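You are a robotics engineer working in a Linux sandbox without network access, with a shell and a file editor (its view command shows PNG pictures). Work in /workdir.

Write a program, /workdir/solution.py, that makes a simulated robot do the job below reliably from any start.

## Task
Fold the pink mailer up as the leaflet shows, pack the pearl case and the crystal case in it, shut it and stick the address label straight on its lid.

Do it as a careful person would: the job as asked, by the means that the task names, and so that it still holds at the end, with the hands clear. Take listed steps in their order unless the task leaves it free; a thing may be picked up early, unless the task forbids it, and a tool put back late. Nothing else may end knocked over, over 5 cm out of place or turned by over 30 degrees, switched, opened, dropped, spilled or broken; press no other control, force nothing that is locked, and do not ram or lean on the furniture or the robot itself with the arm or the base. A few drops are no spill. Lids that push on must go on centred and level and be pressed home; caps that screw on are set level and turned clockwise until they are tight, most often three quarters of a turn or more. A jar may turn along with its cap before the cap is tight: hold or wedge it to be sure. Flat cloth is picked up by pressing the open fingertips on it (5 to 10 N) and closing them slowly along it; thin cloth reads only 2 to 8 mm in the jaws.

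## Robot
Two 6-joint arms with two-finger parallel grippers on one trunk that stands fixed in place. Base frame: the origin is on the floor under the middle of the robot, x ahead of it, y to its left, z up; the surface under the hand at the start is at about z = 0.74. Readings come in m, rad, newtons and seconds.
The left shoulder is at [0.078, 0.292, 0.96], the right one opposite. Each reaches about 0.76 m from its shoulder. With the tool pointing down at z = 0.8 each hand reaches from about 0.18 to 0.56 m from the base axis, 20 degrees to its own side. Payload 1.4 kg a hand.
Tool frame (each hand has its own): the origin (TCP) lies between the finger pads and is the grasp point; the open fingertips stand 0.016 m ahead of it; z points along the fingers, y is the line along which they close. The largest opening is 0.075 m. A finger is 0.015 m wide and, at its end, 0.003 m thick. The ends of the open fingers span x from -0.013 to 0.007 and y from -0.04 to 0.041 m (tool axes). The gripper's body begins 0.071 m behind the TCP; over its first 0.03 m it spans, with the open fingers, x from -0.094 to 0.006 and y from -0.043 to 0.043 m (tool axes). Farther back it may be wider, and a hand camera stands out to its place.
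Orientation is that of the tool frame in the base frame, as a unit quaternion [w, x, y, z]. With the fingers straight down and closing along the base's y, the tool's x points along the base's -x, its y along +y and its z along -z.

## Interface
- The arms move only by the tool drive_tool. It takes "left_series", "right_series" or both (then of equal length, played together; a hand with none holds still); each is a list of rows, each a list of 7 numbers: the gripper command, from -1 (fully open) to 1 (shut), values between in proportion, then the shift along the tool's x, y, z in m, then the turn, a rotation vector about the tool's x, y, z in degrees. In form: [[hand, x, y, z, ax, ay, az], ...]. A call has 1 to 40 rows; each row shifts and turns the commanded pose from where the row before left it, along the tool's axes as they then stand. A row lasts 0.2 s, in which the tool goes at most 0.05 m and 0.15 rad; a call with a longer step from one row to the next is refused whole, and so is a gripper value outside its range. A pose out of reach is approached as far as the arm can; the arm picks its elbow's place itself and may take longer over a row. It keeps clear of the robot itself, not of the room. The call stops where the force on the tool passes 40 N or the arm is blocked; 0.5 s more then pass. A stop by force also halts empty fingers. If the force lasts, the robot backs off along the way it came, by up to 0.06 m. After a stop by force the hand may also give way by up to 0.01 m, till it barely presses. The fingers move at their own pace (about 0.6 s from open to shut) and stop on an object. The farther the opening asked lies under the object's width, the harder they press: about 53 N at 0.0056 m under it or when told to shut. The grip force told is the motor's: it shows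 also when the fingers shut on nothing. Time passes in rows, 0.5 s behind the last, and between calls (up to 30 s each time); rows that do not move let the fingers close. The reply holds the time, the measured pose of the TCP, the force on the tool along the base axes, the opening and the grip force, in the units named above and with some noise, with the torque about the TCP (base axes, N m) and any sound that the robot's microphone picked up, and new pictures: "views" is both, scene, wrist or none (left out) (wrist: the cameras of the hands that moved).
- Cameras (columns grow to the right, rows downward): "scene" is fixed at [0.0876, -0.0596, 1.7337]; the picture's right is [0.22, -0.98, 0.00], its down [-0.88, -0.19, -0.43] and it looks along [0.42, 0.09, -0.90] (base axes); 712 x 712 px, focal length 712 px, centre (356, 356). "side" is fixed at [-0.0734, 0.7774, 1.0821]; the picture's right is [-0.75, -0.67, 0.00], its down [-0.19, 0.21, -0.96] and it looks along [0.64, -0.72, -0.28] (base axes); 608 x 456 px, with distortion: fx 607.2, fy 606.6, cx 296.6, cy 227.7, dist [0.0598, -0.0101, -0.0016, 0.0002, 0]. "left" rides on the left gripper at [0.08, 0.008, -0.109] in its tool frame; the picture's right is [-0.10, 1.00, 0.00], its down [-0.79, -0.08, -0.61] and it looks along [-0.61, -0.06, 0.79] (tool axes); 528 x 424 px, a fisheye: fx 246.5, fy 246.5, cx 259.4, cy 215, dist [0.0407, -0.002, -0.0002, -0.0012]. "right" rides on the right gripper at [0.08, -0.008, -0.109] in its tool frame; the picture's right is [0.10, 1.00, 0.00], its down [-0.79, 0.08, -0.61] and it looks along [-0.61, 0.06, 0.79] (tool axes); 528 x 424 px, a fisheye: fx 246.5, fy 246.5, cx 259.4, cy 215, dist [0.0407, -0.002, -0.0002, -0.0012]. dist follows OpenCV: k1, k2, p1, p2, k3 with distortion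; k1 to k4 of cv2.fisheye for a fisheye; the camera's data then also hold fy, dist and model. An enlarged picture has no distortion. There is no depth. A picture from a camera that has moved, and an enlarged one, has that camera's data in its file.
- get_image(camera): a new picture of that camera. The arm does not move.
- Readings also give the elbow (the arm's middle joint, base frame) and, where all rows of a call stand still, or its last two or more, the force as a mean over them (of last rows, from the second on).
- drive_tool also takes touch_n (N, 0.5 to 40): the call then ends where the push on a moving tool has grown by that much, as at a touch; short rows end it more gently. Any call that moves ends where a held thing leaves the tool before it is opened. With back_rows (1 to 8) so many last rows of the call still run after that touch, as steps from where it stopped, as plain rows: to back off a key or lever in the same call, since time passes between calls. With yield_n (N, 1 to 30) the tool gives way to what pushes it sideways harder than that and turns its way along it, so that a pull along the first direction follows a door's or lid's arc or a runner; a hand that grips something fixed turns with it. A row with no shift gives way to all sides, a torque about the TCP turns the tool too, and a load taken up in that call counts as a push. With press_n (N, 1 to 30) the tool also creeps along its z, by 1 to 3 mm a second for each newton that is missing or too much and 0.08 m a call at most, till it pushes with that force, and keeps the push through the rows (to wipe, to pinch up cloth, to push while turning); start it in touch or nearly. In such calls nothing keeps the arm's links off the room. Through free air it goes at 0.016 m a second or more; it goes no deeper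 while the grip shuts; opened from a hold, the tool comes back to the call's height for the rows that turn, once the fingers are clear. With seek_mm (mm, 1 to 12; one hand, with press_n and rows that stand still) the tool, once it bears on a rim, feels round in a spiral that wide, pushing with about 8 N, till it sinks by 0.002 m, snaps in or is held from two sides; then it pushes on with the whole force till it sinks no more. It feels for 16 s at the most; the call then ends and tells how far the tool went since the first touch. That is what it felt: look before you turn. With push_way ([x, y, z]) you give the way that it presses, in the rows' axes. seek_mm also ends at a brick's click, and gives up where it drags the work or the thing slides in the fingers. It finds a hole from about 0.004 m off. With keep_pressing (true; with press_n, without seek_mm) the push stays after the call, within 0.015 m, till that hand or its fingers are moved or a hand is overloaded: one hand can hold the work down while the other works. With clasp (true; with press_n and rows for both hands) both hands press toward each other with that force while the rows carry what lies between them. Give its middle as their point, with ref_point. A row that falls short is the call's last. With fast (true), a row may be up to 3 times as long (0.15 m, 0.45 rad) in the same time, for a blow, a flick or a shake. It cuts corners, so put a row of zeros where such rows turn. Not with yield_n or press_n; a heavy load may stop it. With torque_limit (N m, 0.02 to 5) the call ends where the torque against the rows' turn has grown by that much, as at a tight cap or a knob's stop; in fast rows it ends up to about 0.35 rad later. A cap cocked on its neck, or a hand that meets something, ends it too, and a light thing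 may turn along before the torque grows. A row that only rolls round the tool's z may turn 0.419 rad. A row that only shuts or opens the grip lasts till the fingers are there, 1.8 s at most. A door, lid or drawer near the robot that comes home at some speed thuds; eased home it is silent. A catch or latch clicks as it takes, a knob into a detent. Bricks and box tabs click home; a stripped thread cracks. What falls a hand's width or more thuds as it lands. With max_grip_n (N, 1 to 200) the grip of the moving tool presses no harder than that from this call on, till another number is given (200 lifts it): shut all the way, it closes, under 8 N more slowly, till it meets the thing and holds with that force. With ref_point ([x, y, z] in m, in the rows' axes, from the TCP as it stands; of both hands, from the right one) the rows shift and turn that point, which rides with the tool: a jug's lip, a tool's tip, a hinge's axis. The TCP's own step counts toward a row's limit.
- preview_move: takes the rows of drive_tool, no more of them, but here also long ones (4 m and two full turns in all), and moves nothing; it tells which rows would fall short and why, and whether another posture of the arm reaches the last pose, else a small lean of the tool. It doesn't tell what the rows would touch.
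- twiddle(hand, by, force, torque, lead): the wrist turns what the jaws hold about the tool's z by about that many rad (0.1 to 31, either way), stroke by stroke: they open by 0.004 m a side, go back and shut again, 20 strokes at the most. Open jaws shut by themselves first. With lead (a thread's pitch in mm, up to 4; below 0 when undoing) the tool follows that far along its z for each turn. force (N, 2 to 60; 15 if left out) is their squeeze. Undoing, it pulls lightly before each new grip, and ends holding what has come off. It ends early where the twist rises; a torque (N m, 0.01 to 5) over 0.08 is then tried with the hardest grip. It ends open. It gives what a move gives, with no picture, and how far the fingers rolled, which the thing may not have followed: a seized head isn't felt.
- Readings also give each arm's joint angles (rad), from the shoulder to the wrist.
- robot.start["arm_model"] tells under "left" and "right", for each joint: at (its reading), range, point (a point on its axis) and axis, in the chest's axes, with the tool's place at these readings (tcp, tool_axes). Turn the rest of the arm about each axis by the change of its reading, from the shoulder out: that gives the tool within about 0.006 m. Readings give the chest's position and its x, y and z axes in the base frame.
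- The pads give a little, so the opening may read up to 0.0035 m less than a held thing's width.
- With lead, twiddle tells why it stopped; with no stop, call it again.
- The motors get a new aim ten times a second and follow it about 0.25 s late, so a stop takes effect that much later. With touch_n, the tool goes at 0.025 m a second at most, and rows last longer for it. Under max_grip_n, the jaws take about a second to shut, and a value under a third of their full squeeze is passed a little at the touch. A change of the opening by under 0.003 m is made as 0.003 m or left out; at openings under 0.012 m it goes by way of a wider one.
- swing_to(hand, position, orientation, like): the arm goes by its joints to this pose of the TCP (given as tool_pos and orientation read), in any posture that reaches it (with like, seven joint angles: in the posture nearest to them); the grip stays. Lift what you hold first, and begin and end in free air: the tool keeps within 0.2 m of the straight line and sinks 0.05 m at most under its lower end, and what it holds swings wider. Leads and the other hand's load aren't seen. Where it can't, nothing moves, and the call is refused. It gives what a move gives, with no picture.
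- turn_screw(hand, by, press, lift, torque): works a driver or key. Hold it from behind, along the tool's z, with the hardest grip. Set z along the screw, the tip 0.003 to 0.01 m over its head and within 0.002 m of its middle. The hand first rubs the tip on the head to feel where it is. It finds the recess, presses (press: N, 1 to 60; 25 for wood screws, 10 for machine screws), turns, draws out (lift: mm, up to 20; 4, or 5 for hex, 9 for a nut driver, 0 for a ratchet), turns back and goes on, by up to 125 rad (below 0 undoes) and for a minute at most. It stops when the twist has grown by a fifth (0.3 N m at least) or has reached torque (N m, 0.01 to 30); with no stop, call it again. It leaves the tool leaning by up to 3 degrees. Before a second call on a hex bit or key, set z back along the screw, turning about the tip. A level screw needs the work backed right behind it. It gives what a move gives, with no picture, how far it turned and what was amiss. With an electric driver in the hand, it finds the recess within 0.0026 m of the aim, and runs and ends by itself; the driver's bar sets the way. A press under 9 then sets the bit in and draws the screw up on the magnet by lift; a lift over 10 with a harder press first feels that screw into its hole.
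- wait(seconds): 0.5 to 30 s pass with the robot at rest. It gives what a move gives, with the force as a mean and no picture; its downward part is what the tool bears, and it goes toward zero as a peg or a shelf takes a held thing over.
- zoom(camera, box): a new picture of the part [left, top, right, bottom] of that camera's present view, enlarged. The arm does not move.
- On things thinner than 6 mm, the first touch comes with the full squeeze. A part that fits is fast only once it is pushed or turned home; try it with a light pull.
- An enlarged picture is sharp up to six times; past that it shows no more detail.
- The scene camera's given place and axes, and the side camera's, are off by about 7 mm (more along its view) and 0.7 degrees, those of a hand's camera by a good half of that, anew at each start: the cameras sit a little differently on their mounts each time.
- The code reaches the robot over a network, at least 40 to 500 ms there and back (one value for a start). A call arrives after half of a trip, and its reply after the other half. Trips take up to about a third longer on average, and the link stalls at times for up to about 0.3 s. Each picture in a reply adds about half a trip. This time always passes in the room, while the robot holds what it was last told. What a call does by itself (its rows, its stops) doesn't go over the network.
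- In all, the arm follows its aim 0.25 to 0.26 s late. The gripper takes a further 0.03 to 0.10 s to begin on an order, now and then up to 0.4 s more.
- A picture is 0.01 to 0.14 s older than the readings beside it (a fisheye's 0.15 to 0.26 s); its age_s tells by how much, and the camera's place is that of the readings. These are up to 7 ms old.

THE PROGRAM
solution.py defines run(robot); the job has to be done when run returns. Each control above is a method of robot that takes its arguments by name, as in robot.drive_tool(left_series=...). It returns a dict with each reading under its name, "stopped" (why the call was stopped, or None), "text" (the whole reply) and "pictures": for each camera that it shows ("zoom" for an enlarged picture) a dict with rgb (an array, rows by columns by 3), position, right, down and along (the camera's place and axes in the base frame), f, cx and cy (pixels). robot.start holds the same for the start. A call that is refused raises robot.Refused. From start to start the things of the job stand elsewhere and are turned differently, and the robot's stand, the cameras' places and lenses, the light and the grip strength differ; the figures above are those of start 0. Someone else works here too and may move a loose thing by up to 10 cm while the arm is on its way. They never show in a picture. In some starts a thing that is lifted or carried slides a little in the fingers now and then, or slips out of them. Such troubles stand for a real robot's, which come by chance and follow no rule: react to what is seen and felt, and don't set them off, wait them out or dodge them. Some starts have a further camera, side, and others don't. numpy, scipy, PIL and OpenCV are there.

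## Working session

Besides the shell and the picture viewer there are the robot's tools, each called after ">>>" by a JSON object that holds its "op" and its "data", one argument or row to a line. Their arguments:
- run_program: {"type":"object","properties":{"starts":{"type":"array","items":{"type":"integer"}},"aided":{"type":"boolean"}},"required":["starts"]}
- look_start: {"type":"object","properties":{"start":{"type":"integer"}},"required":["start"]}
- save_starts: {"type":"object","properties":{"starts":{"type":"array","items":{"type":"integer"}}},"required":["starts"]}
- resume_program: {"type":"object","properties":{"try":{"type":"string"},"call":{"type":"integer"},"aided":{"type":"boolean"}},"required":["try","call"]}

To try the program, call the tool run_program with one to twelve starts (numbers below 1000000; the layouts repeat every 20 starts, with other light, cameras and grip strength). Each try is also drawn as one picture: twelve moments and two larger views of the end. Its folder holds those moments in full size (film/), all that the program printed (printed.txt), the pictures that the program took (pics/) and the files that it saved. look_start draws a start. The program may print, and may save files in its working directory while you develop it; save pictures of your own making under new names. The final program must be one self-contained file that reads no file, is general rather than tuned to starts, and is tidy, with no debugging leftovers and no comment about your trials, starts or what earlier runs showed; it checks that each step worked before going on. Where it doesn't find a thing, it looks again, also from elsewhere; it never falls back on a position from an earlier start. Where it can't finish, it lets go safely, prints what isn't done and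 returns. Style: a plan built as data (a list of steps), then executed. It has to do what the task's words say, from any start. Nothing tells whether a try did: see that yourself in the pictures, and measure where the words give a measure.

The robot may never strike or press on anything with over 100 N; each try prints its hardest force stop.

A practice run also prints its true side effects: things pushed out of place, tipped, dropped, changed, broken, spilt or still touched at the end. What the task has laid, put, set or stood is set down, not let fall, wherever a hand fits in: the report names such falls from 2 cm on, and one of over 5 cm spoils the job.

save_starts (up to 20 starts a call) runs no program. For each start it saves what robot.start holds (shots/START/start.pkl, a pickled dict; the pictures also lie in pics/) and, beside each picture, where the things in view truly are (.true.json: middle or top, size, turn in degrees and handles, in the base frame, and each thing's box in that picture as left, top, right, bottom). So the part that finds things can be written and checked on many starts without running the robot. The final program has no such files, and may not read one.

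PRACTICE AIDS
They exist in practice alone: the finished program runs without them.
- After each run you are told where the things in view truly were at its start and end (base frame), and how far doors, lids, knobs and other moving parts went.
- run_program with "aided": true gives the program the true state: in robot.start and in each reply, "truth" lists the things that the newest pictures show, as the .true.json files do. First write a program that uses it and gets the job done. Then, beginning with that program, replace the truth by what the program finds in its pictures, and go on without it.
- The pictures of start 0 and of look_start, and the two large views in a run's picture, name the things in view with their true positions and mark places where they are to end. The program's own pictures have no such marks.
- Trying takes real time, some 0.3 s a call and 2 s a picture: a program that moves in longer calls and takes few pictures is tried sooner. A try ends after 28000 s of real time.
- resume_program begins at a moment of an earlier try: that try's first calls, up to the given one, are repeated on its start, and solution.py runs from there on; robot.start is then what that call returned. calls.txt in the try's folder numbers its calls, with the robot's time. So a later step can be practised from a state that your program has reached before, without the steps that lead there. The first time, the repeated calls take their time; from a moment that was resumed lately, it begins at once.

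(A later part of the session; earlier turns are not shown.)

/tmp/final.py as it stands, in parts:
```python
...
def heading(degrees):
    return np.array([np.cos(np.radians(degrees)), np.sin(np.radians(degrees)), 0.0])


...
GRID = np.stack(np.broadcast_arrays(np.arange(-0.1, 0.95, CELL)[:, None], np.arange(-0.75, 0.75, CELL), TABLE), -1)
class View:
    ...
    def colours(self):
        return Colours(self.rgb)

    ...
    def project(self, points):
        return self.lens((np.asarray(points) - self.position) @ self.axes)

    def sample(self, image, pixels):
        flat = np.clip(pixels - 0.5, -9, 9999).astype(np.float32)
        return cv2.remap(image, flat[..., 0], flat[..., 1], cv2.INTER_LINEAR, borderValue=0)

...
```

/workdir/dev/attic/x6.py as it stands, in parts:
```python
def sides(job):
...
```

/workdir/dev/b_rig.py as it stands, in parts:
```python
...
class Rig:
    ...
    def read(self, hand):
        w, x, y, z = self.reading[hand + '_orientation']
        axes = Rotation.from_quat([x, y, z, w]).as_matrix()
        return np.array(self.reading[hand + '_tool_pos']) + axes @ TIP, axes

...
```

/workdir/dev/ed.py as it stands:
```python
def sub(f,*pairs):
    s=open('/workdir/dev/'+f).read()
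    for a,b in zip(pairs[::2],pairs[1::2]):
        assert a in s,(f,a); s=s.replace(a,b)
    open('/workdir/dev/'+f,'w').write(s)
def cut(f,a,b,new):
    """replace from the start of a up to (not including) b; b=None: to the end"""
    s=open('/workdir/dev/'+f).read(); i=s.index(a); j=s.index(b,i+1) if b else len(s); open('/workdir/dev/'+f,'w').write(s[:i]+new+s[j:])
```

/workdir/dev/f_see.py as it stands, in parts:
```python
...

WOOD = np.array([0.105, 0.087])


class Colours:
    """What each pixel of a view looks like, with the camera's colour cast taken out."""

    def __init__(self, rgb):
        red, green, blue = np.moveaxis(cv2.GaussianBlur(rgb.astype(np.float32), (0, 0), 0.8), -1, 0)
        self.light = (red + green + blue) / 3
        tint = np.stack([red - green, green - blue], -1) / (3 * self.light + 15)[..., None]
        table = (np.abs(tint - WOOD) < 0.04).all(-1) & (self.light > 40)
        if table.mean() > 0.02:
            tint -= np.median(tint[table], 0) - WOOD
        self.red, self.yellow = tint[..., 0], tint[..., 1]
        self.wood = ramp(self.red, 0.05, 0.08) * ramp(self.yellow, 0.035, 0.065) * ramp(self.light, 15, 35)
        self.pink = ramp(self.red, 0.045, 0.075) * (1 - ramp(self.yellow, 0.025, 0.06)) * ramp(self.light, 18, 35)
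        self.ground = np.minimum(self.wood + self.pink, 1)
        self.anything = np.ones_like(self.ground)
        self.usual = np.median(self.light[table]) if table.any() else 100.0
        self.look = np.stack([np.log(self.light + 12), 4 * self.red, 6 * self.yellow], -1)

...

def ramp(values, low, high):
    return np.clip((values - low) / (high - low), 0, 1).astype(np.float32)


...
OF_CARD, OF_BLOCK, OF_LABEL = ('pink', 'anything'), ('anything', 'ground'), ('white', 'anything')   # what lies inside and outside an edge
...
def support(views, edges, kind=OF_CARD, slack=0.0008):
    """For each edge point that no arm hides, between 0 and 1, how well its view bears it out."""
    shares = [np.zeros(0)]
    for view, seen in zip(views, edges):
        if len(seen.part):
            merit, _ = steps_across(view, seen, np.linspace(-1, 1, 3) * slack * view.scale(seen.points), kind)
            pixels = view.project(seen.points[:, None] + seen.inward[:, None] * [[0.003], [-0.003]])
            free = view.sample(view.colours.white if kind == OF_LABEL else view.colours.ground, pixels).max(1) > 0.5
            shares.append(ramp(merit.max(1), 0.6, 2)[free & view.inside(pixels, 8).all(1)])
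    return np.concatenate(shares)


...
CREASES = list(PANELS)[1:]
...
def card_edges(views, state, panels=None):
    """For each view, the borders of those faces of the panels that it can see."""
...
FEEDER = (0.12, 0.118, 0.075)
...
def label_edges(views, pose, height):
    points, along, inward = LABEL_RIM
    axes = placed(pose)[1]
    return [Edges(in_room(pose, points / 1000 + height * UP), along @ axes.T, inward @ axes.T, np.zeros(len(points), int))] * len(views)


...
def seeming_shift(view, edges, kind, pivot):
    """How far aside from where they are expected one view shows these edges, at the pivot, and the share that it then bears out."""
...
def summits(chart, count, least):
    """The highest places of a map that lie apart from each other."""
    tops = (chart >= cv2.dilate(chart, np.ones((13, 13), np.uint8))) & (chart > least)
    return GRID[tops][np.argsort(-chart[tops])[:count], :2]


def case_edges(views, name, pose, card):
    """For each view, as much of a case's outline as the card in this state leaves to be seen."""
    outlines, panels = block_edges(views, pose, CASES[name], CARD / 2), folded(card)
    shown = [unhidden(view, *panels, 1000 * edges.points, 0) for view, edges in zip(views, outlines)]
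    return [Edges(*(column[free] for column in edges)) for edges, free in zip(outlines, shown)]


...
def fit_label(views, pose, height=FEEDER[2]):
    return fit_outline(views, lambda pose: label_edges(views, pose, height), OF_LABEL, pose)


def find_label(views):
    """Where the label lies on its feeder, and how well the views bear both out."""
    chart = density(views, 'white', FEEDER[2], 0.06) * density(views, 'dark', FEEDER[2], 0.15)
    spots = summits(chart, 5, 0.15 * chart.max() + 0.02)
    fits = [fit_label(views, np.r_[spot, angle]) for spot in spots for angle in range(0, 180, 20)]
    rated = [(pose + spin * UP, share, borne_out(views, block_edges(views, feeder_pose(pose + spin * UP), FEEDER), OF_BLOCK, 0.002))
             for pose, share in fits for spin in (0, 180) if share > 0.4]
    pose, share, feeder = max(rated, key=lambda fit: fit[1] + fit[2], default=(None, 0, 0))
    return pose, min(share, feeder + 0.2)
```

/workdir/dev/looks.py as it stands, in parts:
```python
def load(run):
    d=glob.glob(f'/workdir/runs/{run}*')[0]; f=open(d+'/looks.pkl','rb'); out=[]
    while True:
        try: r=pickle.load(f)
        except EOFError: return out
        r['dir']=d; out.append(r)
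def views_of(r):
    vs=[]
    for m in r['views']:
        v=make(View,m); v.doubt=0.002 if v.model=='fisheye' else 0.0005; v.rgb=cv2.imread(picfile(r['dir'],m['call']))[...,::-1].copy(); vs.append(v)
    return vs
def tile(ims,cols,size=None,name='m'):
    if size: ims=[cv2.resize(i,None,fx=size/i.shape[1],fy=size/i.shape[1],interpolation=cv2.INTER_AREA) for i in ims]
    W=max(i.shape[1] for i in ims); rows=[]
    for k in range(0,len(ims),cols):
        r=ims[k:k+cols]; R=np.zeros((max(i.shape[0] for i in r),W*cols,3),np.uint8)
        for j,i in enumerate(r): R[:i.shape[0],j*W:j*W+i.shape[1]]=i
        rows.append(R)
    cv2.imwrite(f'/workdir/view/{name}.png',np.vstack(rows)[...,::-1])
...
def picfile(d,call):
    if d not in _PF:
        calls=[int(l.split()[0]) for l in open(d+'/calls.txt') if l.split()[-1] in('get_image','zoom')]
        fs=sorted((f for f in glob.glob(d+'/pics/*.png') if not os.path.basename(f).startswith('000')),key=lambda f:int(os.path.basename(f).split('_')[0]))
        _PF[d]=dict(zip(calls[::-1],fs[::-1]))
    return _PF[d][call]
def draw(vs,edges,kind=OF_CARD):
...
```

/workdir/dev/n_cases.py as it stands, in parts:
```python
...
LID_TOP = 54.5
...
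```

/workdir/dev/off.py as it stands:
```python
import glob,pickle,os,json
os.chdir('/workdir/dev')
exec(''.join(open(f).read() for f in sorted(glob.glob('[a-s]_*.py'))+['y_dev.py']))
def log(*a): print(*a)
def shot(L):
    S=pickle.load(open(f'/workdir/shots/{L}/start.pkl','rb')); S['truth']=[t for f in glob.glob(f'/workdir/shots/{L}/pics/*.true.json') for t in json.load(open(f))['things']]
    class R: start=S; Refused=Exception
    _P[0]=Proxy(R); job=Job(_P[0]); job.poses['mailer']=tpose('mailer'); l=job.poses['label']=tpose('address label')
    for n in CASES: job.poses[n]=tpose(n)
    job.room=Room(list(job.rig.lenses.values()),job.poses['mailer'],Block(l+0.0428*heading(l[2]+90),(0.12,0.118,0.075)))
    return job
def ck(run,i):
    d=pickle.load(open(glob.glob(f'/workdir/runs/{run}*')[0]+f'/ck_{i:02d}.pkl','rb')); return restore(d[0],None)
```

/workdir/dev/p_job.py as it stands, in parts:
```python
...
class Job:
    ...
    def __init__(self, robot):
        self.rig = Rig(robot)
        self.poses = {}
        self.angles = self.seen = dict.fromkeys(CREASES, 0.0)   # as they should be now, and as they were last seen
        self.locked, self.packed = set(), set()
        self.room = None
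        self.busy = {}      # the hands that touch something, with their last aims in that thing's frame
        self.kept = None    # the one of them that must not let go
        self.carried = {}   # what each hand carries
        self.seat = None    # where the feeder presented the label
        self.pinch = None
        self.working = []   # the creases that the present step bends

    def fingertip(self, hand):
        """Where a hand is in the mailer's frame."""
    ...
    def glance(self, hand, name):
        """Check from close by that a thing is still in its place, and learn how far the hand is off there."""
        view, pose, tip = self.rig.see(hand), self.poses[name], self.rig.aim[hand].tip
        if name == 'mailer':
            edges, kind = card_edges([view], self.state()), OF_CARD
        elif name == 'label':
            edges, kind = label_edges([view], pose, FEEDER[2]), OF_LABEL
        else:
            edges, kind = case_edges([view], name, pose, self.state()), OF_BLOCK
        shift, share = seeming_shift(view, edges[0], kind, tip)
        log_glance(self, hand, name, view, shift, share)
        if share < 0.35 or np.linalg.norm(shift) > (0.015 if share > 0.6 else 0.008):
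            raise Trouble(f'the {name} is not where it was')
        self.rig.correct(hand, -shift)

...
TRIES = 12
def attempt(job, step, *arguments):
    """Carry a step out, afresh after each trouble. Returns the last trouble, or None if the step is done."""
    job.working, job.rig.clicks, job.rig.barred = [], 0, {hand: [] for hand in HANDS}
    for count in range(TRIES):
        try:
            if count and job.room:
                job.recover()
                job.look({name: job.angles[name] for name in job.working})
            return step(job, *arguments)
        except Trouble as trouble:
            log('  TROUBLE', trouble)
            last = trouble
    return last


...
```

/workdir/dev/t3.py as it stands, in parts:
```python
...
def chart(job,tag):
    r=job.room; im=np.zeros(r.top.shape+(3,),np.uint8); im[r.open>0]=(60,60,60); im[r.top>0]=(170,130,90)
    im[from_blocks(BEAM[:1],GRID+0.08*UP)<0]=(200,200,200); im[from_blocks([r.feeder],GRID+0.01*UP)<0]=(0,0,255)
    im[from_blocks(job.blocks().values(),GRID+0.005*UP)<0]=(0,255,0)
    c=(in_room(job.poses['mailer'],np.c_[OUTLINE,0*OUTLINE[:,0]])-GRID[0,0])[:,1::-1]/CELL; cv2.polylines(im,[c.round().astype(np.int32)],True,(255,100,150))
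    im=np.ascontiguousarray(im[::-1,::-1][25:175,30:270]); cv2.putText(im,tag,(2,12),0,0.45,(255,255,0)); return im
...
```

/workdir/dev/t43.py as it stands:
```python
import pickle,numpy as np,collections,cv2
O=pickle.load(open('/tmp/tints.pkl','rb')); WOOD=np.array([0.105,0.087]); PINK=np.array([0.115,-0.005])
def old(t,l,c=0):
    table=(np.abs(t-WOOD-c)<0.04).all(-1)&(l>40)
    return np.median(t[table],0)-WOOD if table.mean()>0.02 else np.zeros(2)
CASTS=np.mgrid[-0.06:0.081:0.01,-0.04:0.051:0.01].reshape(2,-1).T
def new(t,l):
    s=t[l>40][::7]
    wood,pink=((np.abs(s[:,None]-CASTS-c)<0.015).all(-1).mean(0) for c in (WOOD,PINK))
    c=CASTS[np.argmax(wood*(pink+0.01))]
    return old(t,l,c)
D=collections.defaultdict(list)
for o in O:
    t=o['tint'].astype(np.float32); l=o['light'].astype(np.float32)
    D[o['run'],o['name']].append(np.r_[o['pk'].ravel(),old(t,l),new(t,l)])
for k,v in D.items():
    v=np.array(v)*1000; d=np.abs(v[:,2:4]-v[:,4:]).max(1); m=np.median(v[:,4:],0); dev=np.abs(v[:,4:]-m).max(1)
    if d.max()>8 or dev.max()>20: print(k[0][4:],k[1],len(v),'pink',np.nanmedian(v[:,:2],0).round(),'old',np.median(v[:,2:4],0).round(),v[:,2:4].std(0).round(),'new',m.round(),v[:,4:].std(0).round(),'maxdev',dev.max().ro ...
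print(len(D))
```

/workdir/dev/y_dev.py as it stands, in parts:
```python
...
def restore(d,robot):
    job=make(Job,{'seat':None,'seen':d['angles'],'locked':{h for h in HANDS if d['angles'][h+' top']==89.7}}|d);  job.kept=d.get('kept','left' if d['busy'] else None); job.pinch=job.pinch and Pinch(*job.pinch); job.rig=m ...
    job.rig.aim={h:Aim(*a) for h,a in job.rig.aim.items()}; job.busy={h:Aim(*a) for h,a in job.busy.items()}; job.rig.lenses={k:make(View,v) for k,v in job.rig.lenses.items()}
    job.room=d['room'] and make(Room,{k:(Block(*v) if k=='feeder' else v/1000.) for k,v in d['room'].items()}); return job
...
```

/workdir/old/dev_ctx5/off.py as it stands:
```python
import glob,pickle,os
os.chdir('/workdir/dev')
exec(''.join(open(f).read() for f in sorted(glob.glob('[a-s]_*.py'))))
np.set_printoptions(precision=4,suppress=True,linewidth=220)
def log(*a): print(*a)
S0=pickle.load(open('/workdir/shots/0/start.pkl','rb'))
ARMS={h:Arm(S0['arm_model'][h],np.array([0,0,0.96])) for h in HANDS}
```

```bash
cd /workdir/dev; cat > t44.py <<'E'
exec(open('off.py').read()); exec(open('looks.py').read())
exec(open('t43.py').read().split('D=coll')[0])
ims=[]
for s,n in (('start97',5),('start82',3)):
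    k=0
    L=[o for o in O if o['run'].endswith(s) and o['name']=='left']
    for o in L[::(7 if s=='start97' else 1)]:
        t=o['tint'].astype(np.float32); l=o['light'].astype(np.float32); c=new(t,l)
        if (s=='start97' or abs(c[0])>0.03) and k<n:
            k+=1; print(o['run'],o['call'],o['kind'],o['step'],(c*1000).round(),(old(t,l)*1000).round(),o['pk'].ravel().round(3)); ims.append(cv2.imread(picfile('/workdir/runs/'+o['run'],o['call']))[...,::-1])
tile(ims,4,400)
E
python3 t44.py
```

```text
124_start97 66 look 1 [ 8. 12.] [ 7. 11.] [0.042 0.004]
124_start97 238 glance 8 [ 9. 14.] [ 8. 14.] [0.07  0.006]
124_start97 532 look 9 [-55. -13.] [5. 8.] [0.053 0.004]
124_start97 825 look 9 [-55. -13.] [5. 8.] [0.038 0.005]
124_start97 1130 look 9 [5. 7.] [4. 7.] [0.028 0.005]
122_start82 555 look 17 [-64. -20.] [0. 2.] [0.156 0.008]
122_start82 576 look 17 [-63. -20.] [1. 2.] [0.164 0.011]
122_start82 597 look 18 [-63. -20.] [0. 2.] [0.165 0.015]
```

View /workdir/view/m.png

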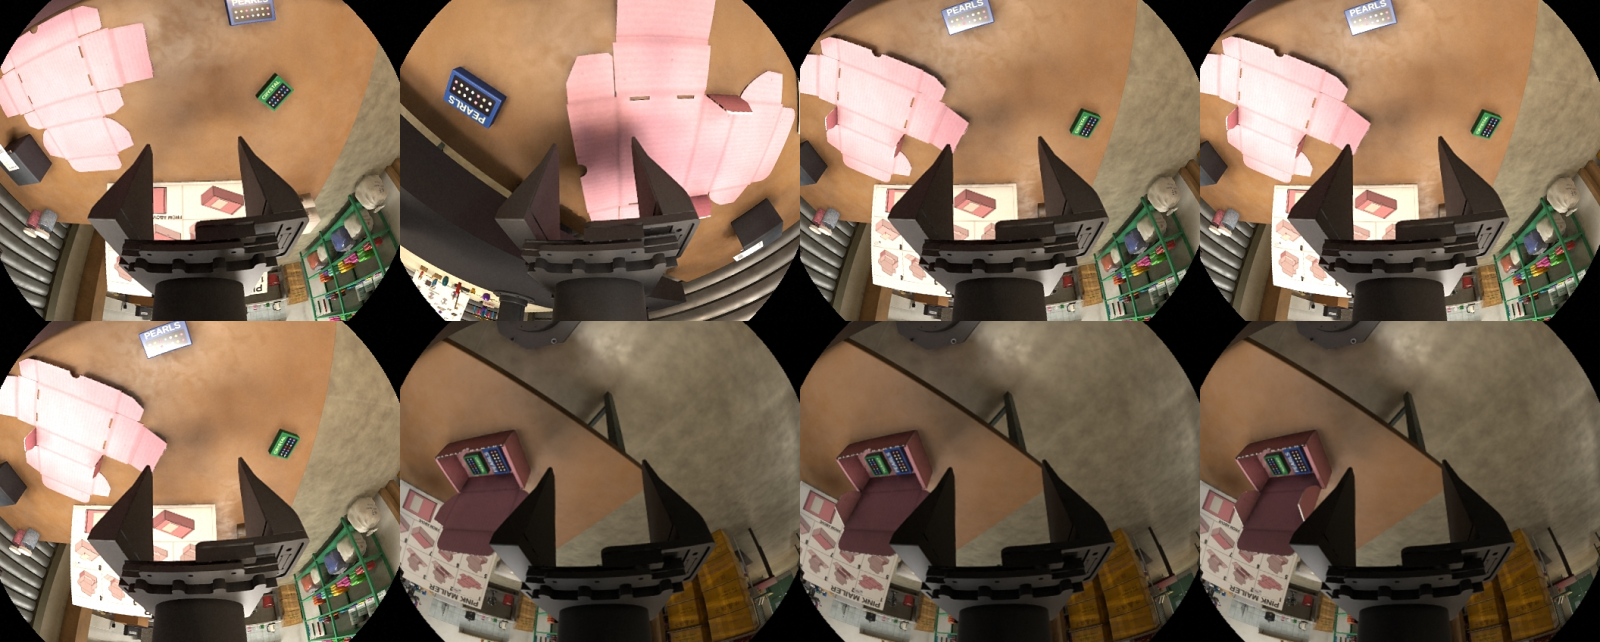

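```bash
cd /workdir/dev; sed -i 's/CASTS=np.mgrid\[-0.06:0.081:0.01,-0.04:0.051:0.01\]/CASTS=np.mgrid[-0.02:0.091:0.01,-0.02:0.051:0.01]/' t43.py; python3 t43.py | awk '$NF>0 || /start100|start88|start80|start97|start82/'; grep -c . /workdir/runs/124_start97/log.txt; grep "TROUBLE\|END\|GIVEN" /workdir/runs/124_start97/log.txt | cut -c1-100 | tail -20; grep " gL" /workdir/runs/124_start97/log.txt | awk '{printf "%s ",$NF}'
```

```text
start100 left 24 pink [177.  22.] old [-5. -8.] [4. 9.] new [74. 21.] [11.  7.] maxdev 21.0 n>20 2
start100 side 13 pink [133.   8.] old [32. 18.] [1. 1.] new [38. 23.] [1. 1.] maxdev 2.0 n>20 0
start99 left 27 pink [118.  15.] old [-3. 14.] [4. 4.] new [-3. 15.] [5. 4.] maxdev 21.0 n>20 1
start96 left 16 pink [109.  -3.] old [-2.  5.] [5. 5.] new [-2.  5.] [6. 5.] maxdev 20.0 n>20 1
start94 left 16 pink [109.  -7.] old [6. 1.] [5. 4.] new [6. 1.] [6. 4.] maxdev 20.0 n>20 1
start89 left 25 pink [115.   1.] old [-5.  1.] [4. 4.] new [-6.  1.] [5. 5.] maxdev 23.0 n>20 1
start88 right 23 pink [162.  20.] old [27.  2.] [8. 6.] new [45. 19.] [4. 4.] maxdev 11.0 n>20 0
start84 left 26 pink [140.  11.] old [22.  9.] [6. 5.] new [32. 15.] [6. 4.] maxdev 20.0 n>20 2
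start80 left 20 pink [136.  11.] old [21. 13.] [7. 6.] new [27. 17.] [7. 6.] maxdev 21.0 n>20 2
start80 right 17 pink [127.  11.] old [17. 12.] [3. 2.] new [21. 15.] [2. 3.] maxdev 8.0 n>20 0
start80 side 10 pink [139.  17.] old [30. 17.] [14. 10.] new [45. 29.] [2. 2.] maxdev 5.0 n>20 0
start78 left 19 pink [124.  -4.] old [12.  3.] [7. 6.] new [12.  3.] [7. 6.] maxdev 21.0 n>20 2
start75 left 13 pink [123.  -5.] old [-3.  0.] [6. 6.] new [-3.  0.] [7. 7.] maxdev 22.0 n>20 1
103
427
[138]   TROUBLE the mailer is not where it was
[232]   TROUBLE the front stands at 9 degrees
[268]   TROUBLE a hand was stopped: stopped in row 5 (left hand): the held thing left the tool; the 
[305]   TROUBLE a pose lies out of the left arm's reach
[318]   TROUBLE a pose lies out of the left arm's reach
[565]   TROUBLE there is no room to work on the mailer
[809]   TROUBLE there is no room to work on the mailer
[1053]   TROUBLE there is no room to work on the mailer
[1298]   TROUBLE there is no room to work on the mailer
[1378]   TROUBLE a hand was held up on its way: stopped in row 10 (left hand): the held thing left t
[1378] GIVEN UP
q0.44 q0.49 q0.29 q0.35 q0.58 q0.62 q0.60 q0.82 q0.82 q0.83 
```

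```bash
cd /workdir/dev; cp f_see.py /tmp/f_see_old.py; python3 - <<'E'
import sys; sys.path.insert(0,'/workdir/dev')
from ed import *
sub('f_see.py',"WOOD = np.array([0.105, 0.087])\n","WOOD, PINK = np.array([0.105, 0.087]), np.array([0.115, -0.005])    # how red and how yellow they are\nCASTS = np.mgrid[-0.02:0.091:0.01, -0.02:0.051:0.01].reshape(2, -1).T\n")
sub('f_see.py',"""        table = (np.abs(tint - WOOD) < 0.04).all(-1) & (self.light > 40)
""","""        lit = tint[::11, ::11][self.light[::11, ::11] > 40]
        wood, pink = ((np.abs(lit[:, None] - CASTS - hue) < 0.015).all(-1).sum(0) for hue in (WOOD, PINK))
        cast = CASTS[np.argmax(wood * (pink + 0.01 * len(lit)))] * (wood.max() > 0.03 * len(lit))
        table = (np.abs(tint - WOOD - cast) < 0.04).all(-1) & (self.light > 40)
""")
sub('f_see.py',"""        self.pink = ramp(self.red, 0.045, 0.075) * (1""","""        bleached = ramp(red, 245, 253) * ramp(red - green, 8, 16)
        self.pink = ramp(self.red + 0.045 * bleached, 0.045, 0.075) * (1""")
sub('f_see.py',"""    spots = summits(chart, 5, 0.15 * chart.max() + 0.02)
    fits = [fit_label(views, np.r_[spot, angle]) for spot in spots for angle in range(0, 180, 20)]
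""","""    chart *= np.linalg.norm(GRID[..., :2], axis=-1) < 0.85
    spots = summits(chart, 5, 0.15 * chart.max() + 0.02)
    spots = [*spots, *(spot + 0.022 * heading(way)[:2] for spot in spots[:2] for way in range(0, 360, 72))]
    fits = [fit_label(views, np.r_[spot, angle]) for spot in spots for angle in range(0, 180, 20)]
""")
E
cat > t45.py <<'E'
exec(open('off.py').read()); exec(open('looks.py').read())
import sys
New=Colours; src=open('/tmp/f_see_old.py').read(); exec(src[src.index('class Colours'):src.index('def ramp')]); Old=Colours
for run in sys.argv[1:]:
    R=load(run); res=[]
    for r in [r for r in R if r['kind']=='glance'][:60]:
        row=[]
        for Colours in (Old,New):
            v=views_of(r)[0]; st=np.r_[r['pose'],[r['angles'][n] for n in CREASES]]; n=r['name']
            e,kind=(card_edges([v],st),OF_CARD) if n=='mailer' else (label_edges([v],r['at'],FEEDER[2]),OF_LABEL) if n=='label' else (case_edges([v],n,r['at'],st),OF_BLOCK)
            sh,q=seeming_shift(v,e[0],kind,r['tip']); row+=[q,*sh[:2]*1000]
        res.append(row)
    res=np.array(res); d=res[:,3]-res[:,0]
    print(run,len(res),'old',np.percentile(res[:,0],[0,10,50]).round(2),'new',np.percentile(res[:,3],[0,10,50]).round(2),'worst drop',d.min().round(2),'shift diff max',np.abs(res[:,1:3]-res[:,4:]).max().round(1),flush=True)
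E
(python3 t45.py 128_start100 124_start97 122_start88 122_start82 122_start80 128_start106 > /tmp/o1 2>&1 &) ; cat > t46.py <<'E'
exec(open('off.py').read()); exec(open('looks.py').read())
for run in ['129_start1064','129_start1084','129_start1122','124_start97','128_start100']:
    R=load(run); r=[r for r in R if r['kind']=='locate' and r['name']=='label'][0]
    vs=views_of(r); t=r['truth']['address label']; P=np.r_[t['centre'][:2],t['yaw']]; t0=time.time()
    p,q=find_label(vs); print(run,len(vs),(p-P).round(3),round(q,2),round(time.time()-t0),flush=True)
E
python3 t46.py; sleep 5; cat /tmp/o1; ls /workdir/runs | grep "start88\|start82\|start80\|start97"
```

```text
129_start1064 12 [ -0.001   0.003 359.065] 0.55 11
129_start1084 12 [ -0.001   0.003 359.026] 0.92 13
129_start1122 12 [ -0.      0.004 359.964] 0.9 11
124_start97 12 [ -0.002   0.    360.903] 0.92 9
128_start100 12 [ -0.002   0.001 359.59 ] 0.96 7
128_start100 27 old [0.22 0.24 0.7 ] new [0.79 0.8  0.88] worst drop -0.0 shift diff max 1.8
124_start97 14 old [0.29 0.38 0.7 ] new [0.62 0.7  0.83] worst drop -0.0 shift diff max 0.8
122_start88 39 old [0.54 0.69 0.84] new [0.69 0.75 0.85] worst drop -0.01 shift diff max 2.3
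122_start82 43 old [0.62 0.83 0.89] new [0.62 0.83 0.89] worst drop -0.01 shift diff max 0.1
122_start80 39 old [0.7  0.78 0.86] new [0.73 0.79 0.86] worst drop -0.0 shift diff max 4.3
128_start106 1 old [0.85 0.85 0.85] new [0.85 0.85 0.85] worst drop 0.0 shift diff max 0.0
122_start80
122_start82
122_start88
124_start97
125_start97
```

```bash
cd /workdir/dev; cat > t46.py <<'E'
exec(open('off.py').read()); exec(open('looks.py').read())
R=load('129_start1064'); r=[r for r in R if r['kind']=='locate' and r['name']=='label'][1]
vs=views_of(r); t=r['truth']['address label']; P=np.r_[t['centre'][:2],t['yaw']]
p,q=fit_label(vs,P); print(p,q); ims=[]
for v in vs:
    e=label_edges([v],p,FEEDER[2]); s=support([v],e,OF_LABEL); print(v.name,len(s),s.mean().round(2) if len(s) else '')
    if len(s)>15:
        im=draw([v],e,OF_LABEL)[0]; c=v.project(e[0].points).mean(0).astype(int); x,y=np.clip(c-80,0,v.size-160); ims.append(cv2.resize(im[y:y+160,x:x+160],None,fx=2,fy=2))
tile(ims,4)
E
python3 t46.py
```

```text
[  0.2398  -0.3165 -83.7563] 0.6135847889285632
left 0 
right 35 0.53
scene 25 1.0
side 69 0.4
left 0 
right 41 0.38
scene 90 1.0
side 38 0.0
left 0 
right 0 
scene 34 0.16
side 88 0.67
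left 41 0.99
right 4 1.0
scene 90 1.0
side 42 0.0
```

View /workdir/view/m.png

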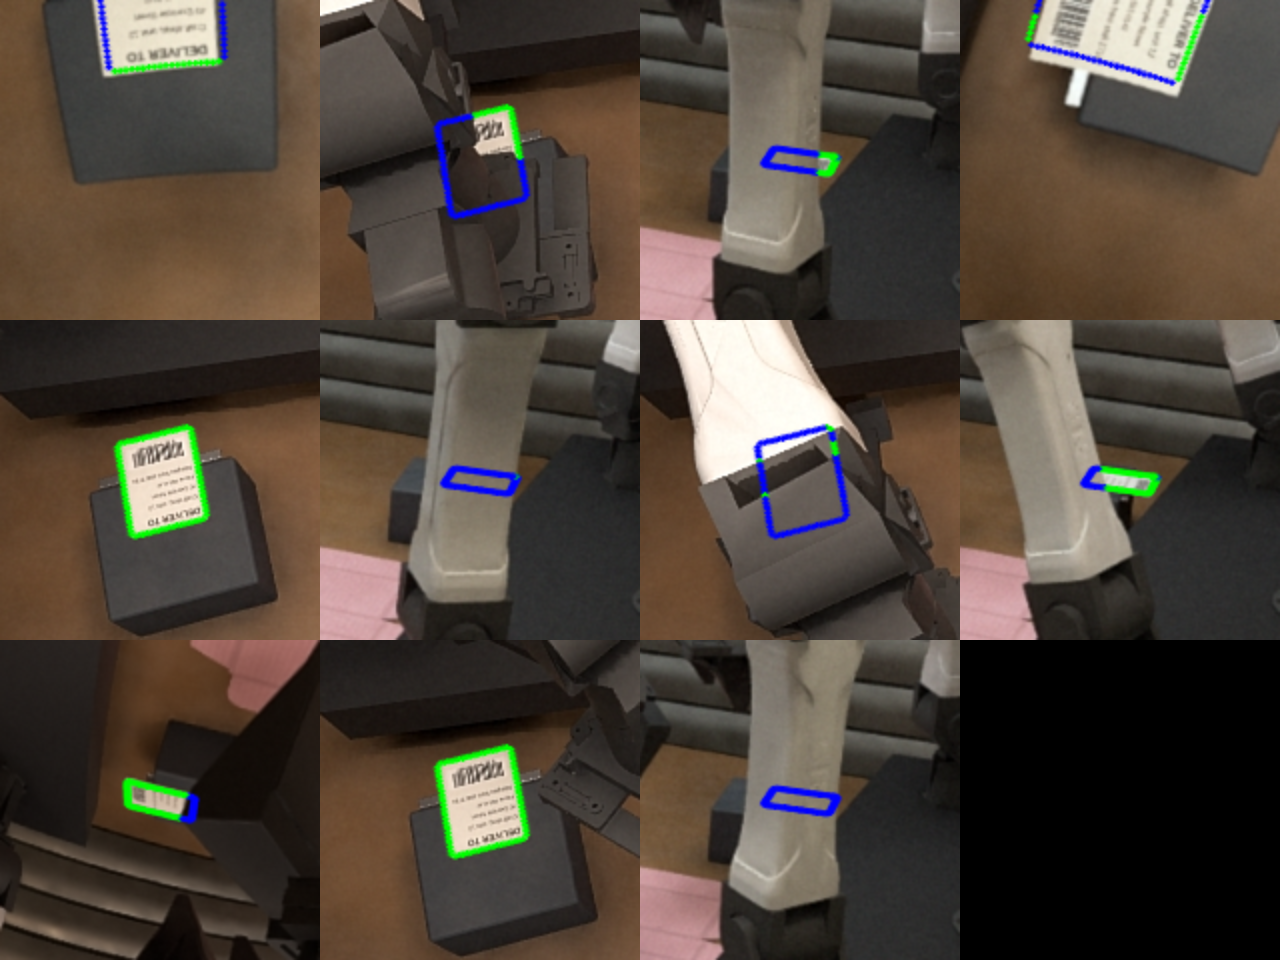

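```bash
cd /workdir/dev; python3 - <<'E'
import sys; sys.path.insert(0,'/workdir/dev')
from ed import *
sub('f_see.py',"""            free = view.sample(view.colours.white if kind == OF_LABEL else view.colours.ground, pixels).max(1) > 0.5
""","""            sides = view.sample(view.colours.white if kind == OF_LABEL else view.colours.ground, pixels) > 0.5
            behind_arm = kind == OF_LABEL and sides.all(1).sum() > 0.4 * sides.any(1).sum()
            free = sides.any(1) & (not behind_arm)
""")
E
cat > t46.py <<'E'
exec(open('off.py').read()); exec(open('looks.py').read())
R=load('129_start1064'); r=[r for r in R if r['kind']=='locate' and r['name']=='label'][0]; print(find_label(views_of(r)))
for run in sorted(glob.glob('/workdir/runs/12[0-5]*/looks.pkl')):
    R=load(run.split('/')[3]); out=[]
    for r in R:
        if r['kind']=='case' and r['name']=='label': vs=views_of(r); out.append(round(fit_label(vs,r['at'],LID_TOP/1000)[1],2))
        if r['kind']=='glance' and r['name']=='label':
            v=views_of(r)[0]; out.append('g%.2f'%seeming_shift(v,label_edges([v],r['at'],FEEDER[2])[0],OF_LABEL,r['tip'])[1])
    if out: print(run.split('/')[3],*out,'|',*[l.split()[-1] for l in open(os.path.dirname(run)+'/log.txt') if 'in label' in l],flush=True)
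E
(./bld >/dev/null; ./dry 6 > /tmp/dry6 2>&1 &) ; python3 t46.py; sleep 20; tail -5 /tmp/dry6
```

```text
(array([  0.2396,  -0.3166, 276.3725]), np.float64(0.8846153846153846))
120_start71 g0.85 0.96 0.95 0.94 | q0.96 q0.95 q0.94
120_start72 g0.85 0.88 0.88 0.93 | q0.88 q0.88 q0.93
120_start74 g0.85 0.91 0.91 0.78 | q0.60 q0.68 q0.59
120_start75 g0.85 0.88 0.88 0.91 | q0.88 q0.88 q0.91
120_start77 g0.85 0.95 0.95 0.95 | q0.95 q0.95 q0.95
120_start78 g0.83 0.95 0.95 0.9 | q0.95 q0.95 q0.91
122_start80 g0.83 0.96 0.96 0.91 | q0.96 q0.96 q0.91
122_start81 g0.84 0.94 0.94 0.95 | q0.93 q0.94 q0.95
122_start82 g0.86 0.91 0.9 0.93 | q0.91 q0.90 q0.93
122_start83 g0.86 0.93 0.93 0.95 0.95 0.94 0.94 | q0.94 q0.94 q0.95 q0.95 q0.94 q0.94
122_start84 g0.74 0.91 0.91 0.94 | q0.93 q0.93 q0.95
122_start85 g0.82 0.85 0.85 0.9 | q0.85 q0.88 q0.89
122_start87 g0.85 0.92 0.92 0.91 | q0.88 q0.88 q0.91
122_start88 g0.84 0.93 0.93 0.89 | q0.93 q0.93 q0.89
122_start89 g0.82 0.9 0.9 0.95 | q0.90 q0.91 q0.95
124_start90 g0.83 0.94 0.94 0.94 | q0.95 q0.95 q0.94
124_start91 g0.85 0.92 0.92 0.93 | q0.93 q0.93 q0.93
124_start92 g0.85 0.9 0.91 0.93 | q0.90 q0.91 q0.93
124_start93 g0.85 0.92 0.91 0.95 | q0.92 q0.91 q0.95
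124_start94 g0.85 0.95 0.95 0.93 | q0.95 q0.95 q0.93
124_start95 g0.85 0.95 0.95 0.94 | q0.95 q0.95 q0.94
124_start96 g0.83 0.95 0.95 0.94 | q0.95 q0.95 q0.94
124_start98 g0.82 0.96 0.96 0.96 | q0.96 q0.96 q0.96
124_start99 g0.85 0.95 0.95 0.96 | q0.95 q0.95 q0.96
bash: /tmp/dry6: Is a directory
tail: error reading '/tmp/dry6': Is a directory
```

```bash
cd /workdir/dev; python3 - <<'E'
import sys; sys.path.insert(0,'/workdir/dev')
from ed import *
sub('p_job.py',"""        if share < 0.35 or np.linalg.norm(shift)""","""        if share < (0.35 if self.tries < 2 else 0.15) or np.linalg.norm(shift)""")
sub('p_job.py',"""        self.working = []   # the creases that the present step bends
""","""        self.working = []   # the creases that the present step bends
        self.tries = 0      # how often that step has gone wrong
""")
sub('p_job.py',"""    for count in range(TRIES):
        try:
            if count and job.room:""","""    for job.tries in range(TRIES):
        try:
            if job.tries and job.room:""")
E
sed -i "s/job=make(Job,{'seat':None,/job=make(Job,{'tries':0,'seat':None,/" y_dev.py; cat dry; ./bld; (timeout 200 ./dry 6 > /tmp/o6 2>&1 &) ; timeout 200 ./dry 2 2>&1 | tail -3; sleep 3; tail -3 /tmp/o6; ./snap l; ./fin
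```

```text
#!/usr/bin/env python3
"""dry [-v] layouts..: run solution.py against a mock robot that tracks perfectly (log in /tmp/dryN/log.txt)"""
import re,sys,os,pickle,copy,json,glob,numpy as np,zlib,base64,time
from scipy.spatial.transform import Rotation as Ro
class M:
    class Refused(Exception): pass
    def __init__(s):
        s.start=dict(S); s.r={k:v for k,v in S.items() if k!='pictures'}; s.width=None
        if G['RESUME']: s.r.update(pickle.loads(zlib.decompress(base64.b64decode(G['RESUME'])))[0]['rig']['reading'])
        else: s.start['truth']=[t for f in glob.glob(f'/workdir/shots/{L}/pics/*.true.json') for t in json.load(open(f))['things']]
    def rep(s,**k): return dict(s.r,text='',stopped=None,**k)
    def drive_tool(s,**k):
        for h in('left','right'):
            if h+'_series' not in k: continue
            w,x,y,z=s.r[h+'_orientation']; R=Ro.from_quat([x,y,z,w]).as_matrix(); p=np.array(s.r[h+'_tool_pos'])
            assert len(k[h+'_series'])<=40
            for row in k[h+'_series']:
                assert np.linalg.norm(row[1:4])<=0.05 and np.linalg.norm(row[4:])<=8.59,row
                p=p+R@row[1:4]; R=R@Ro.from_rotvec(row[4:],degrees=True).as_matrix()
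            x,y,z,w=Ro.from_matrix(R).as_quat(); s.r[h+'_orientation']=[w,x,y,z]; s.r[h+'_tool_pos']=list(p); s.r[h+'_finger_gap']=(1-row[0])*0.0375
        return s.rep(pictures={})
    def get_image(s,camera): return s.rep(pictures={camera:S['pictures'][camera]})
    def zoom(s,camera,box): return s.rep(pictures={'zoom':S['pictures'][camera]})
    def swing_to(s,hand,position,orientation,like=None): s.r[hand+'_orientation']=orientation; s.r[hand+'_tool_pos']=position; return s.rep()
    def wait(s,seconds): return s.rep()
    def preview_move(s,**k): return s.rep()
def survey(job):
    g=type('g',(),G); job.poses['mailer']=g.tpose('mailer'); l=g.tpose('address label'); job.poses['label']=l
    for n in g.CASES: job.poses[n]=g.tpose(n)
    job.room=g.Room(list(job.rig.lenses.values()),job.poses['mailer'],g.Block(l+0.0428*g.heading(l[2]+90),(0.12,0.118,0.075)))
    job.rig.travel({h:job.rig.direct(h,job.lookout(h)) for h in g.HANDS})
def look(s,bent=None): s.angles=s.angles|(bent or {}); return s.close_views()
src=open('/workdir/solution.py').read()
for L in [int(a) for a in sys.argv[1:] if a!='-v'] or [15]:
    os.makedirs(f'/tmp/dry{L}',exist_ok=True); os.chdir(f'/tmp/dry{L}'); os.system('rm -f ./*')
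    G={'__name__':'sol','DRY':True}; exec(compile(src,'solution.py','exec'),G); S=pickle.load(open(f'/workdir/shots/{L}/start.pkl','rb'))
    G['PLAN'][:2]=[('m',lambda j:0),('s',survey)]; G['Job'].holds=G['Job'].expect=lambda *a,**k:1; G['Job'].look=look; G['Job'].hold=lambda s,seconds:setattr(s.rig,'clicks',s.rig.clicks+2*(G['STEP'][0] in(13,14))); G['Job'].locate=lambda s,*a,**k:list(s.look_round()); G['Job'].glance=G['borne_out']=lambda *a,**k:0; G['label_on_lid']=lambda j:np.array([20,2.5]); t0=time.time()
    G['run'](M()); t=open('log.txt').read(); out=[]
    for l in t.split('\n'):
        w=l.split()
        if '=== step' in l: st=w[3]
        elif '  room ' in l: p=np.array(l.split('->')[1].split('rating')[0].strip(' []').split(),float); out.append(f'{st}:{p[0]*100:.0f},{p[1]*100:.0f},{p[2]:.0f}r{w[-1]}')
        elif '  drag ' in l and 'case' in l: out.append('F'+w[2][0])
        elif 'TROUBLE' in l: out.append(f'T{st}('+l.split('TROUBLE')[1][:50]+')')
        elif '  pinch' in l: out.append('P'+re.sub('[^-0-9,]|^.*?=','',l).replace(',,',',')+l.split("'")[1][0])
        elif 'note way' in l: out.append(f'W{st}{w[3]}{w[4]}')
        elif '  stow ' in l: out.append('S'+w[2][0])
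    print(L,' '.join(out),f'{time.time()-t0:.0f}s',t[t.index('Traceback'):][:300].strip() if 'Traceback' in t else 'ok')
built 133791
2 2:29,-8,-102r10 Sp W2l-24 2:29,-8,-102r14 3:30,-6,-90r14 3:30,-6,-90r14 4:27,-4,-72r14 5:32,-6,-90r14 10:34,-6,-90r14 13:43,-14,-102r14 17:43,0,-90r14 W17l-19 W17l-19 W18l-27 W18l-19 19:43,-2,-90r14 W19l-1 20:40,-2,-90r14 P448,1,13,00005r 23:37,0,-90r14 58s ok
6 2:32,-2,-90r14 2:33,0,-90r14 4:31,0,-90r14 8:33,0,-90r14 13:37,-4,-90r14 Sc P414,1,35,00005r 23:37,0,-90r14 39s ok
final 125835 2468 lines
```

```bash
cd /workdir/dev; grep -n "note way\|=== step 1[5-9]\|room\|pack" /tmp/dry2/log.txt | cut -c1-170 | sed -n 1,40p; diff snaps/k/p_job.py p_job.py | head -70
```

```text
4:[3]   room [   0.278   -0.149 -158.   ] -> [   0.29   -0.08 -102.  ] rating 10
13:[25]   note way l -24 at 32/61 ends 28 21 b63
14:[28]   room [   0.278   -0.149 -158.   ] -> [   0.29   -0.08 -102.  ] rating 14
23:[47]   room [   0.281   -0.109 -127.846] -> [  0.3   -0.06 -90.  ] rating 14
25:[56]   room [  0.294  -0.07  -98.41 ] -> [  0.3   -0.06 -90.  ] rating 14
34:[75]   room [  0.3   -0.06 -90.  ] -> [  0.27  -0.04 -72.  ] rating 14
43:[94]   room [  0.27  -0.04 -72.  ] -> [  0.32  -0.06 -90.  ] rating 14
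77:[156]   room [  0.32  -0.06 -90.  ] -> [  0.34  -0.06 -90.  ] rating 14
110:[206]   room [  0.34  -0.06 -90.  ] -> [   0.43   -0.14 -102.  ] rating 14
161:[272] === step 15 pack the pearl case cpu 40 mb 444
162:[284]   pack pearl case 0.012519659536733377 Grip(hand='left', body=0, lean=35, width=np.float64(42.0))
170:[309] === step 16 pack the crystal case cpu 41 mb 444
171:[321]   pack crystal case 0.014 Grip(hand='left', body=0, lean=35, width=np.float64(46.0))
179:[346] === step 17 fold the right wing cpu 41 mb 444
180:[346]   room [   0.43   -0.14 -102.  ] -> [  0.43   0.   -90.  ] rating 14
186:[357]   note way l -19 at 33/36 ends 11 35 b19
194:[367]   note way l -19 at 1/36 ends 7 -14 b19
195:[370] === step 18 fold the left wing cpu 45 mb 444
198:[373]   note way l -27 at 33/37 ends 9 35 b19
203:[378]   note way l -19 at 1/35 ends 9 -14 b19
205:[383] === step 19 fold the tuck flap cpu 45 mb 444
206:[383]   room [  0.43  -0.   -90.  ] -> [  0.43  -0.02 -90.  ] rating 14
207:[383]   note way l -1 at 26/28 ends 14 11 b25
221:[405]   room [  0.43  -0.02 -90.  ] -> [  0.4   -0.02 -90.  ] rating 14
261:[470]   room [  0.4   -0.02 -90.  ] -> [  0.37   0.   -90.  ] rating 14
66a67
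>         self.tries = 0      # how often that step has gone wrong
84,86c85,89
<     def lookout(self, hand):
<         return Aim(np.array([0.36 - SIGN[hand] * 0.04, np.clip(self.poses['mailer'][1], -0.1, 0.1) + SIGN[hand] * 0.25, 0.93]),
<                    stance(0, 6, 180), 0.0 if hand in self.carried else OPENING)
---
>     def lookout(self, hand, *passing):
>         """Where a free hand waits: beside the mailer, the other hand, and any aims that the other hand is bound for."""
>         sign, others = SIGN[hand], (self.rig.aim[OTHER[hand]], *passing)
>         out = max(np.clip(sign * self.poses['mailer'][1], -0.1, 0.1) + 0.25, *(sign * other.tip[1] + 0.18 for other in others))
>         return Aim(np.array([0.36 - sign * 0.04, sign * out, 0.93]), stance(0, 6, 180), 0.0 if hand in self.carried else OPENING)
144,146c147,150
<     def withdraw(self, hand):
<         if hand not in self.busy and np.linalg.norm(self.rig.aim[hand].tip - self.lookout(hand).tip) > 0.05:
<             self.swing(hand, self.lookout(hand), rest=2)
---
>     def withdraw(self, hand, *passing):
>         lookout = self.lookout(hand, *passing)
>         if hand not in self.busy and np.linalg.norm(self.rig.aim[hand].tip - lookout.tip) > 0.05:
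>             self.swing(hand, lookout, rest=2)
149c153
<         self.withdraw(OTHER[hand])
---
>         self.withdraw(OTHER[hand], *aims)
227c231
<         if share < 0.35 or np.linalg.norm(shift) > (0.015 if share > 0.6 else 0.008):
---
>         if share < (0.35 if self.tries < 2 else 0.15) or np.linalg.norm(shift) > (0.015 if share > 0.6 else 0.008):
234c238
<         for hand in free:
---
>         for hand in sorted(free, key=lambda hand: -SIGN[hand] * self.rig.aim[hand].tip[1]):
404a409,410
>         for hand in set(HANDS) - set(team):
>             self.withdraw(hand, over(OTHER[hand], 0, 0))
418c424
<         """Those of the grips by which the case can be taken, each with its leeway."""
---
>         """Those of the grips by which the case can be taken, each with its leeway; that of the farther hand counts for less."""
421c427
<         return [(min(room, AMPLE), grip) for room, grip in rated if room > 0]
---
>         return [(min(room, AMPLE) * (1 if SIGN[grip.hand] * pose[0, 1] > 0 else 0.3), grip) for room, grip in rated if room > 0]
639c645
<     for count in range(TRIES):
---
>     for job.tries in range(TRIES):
641c647
<             if count and job.room:
---
>             if job.tries and job.room:
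```

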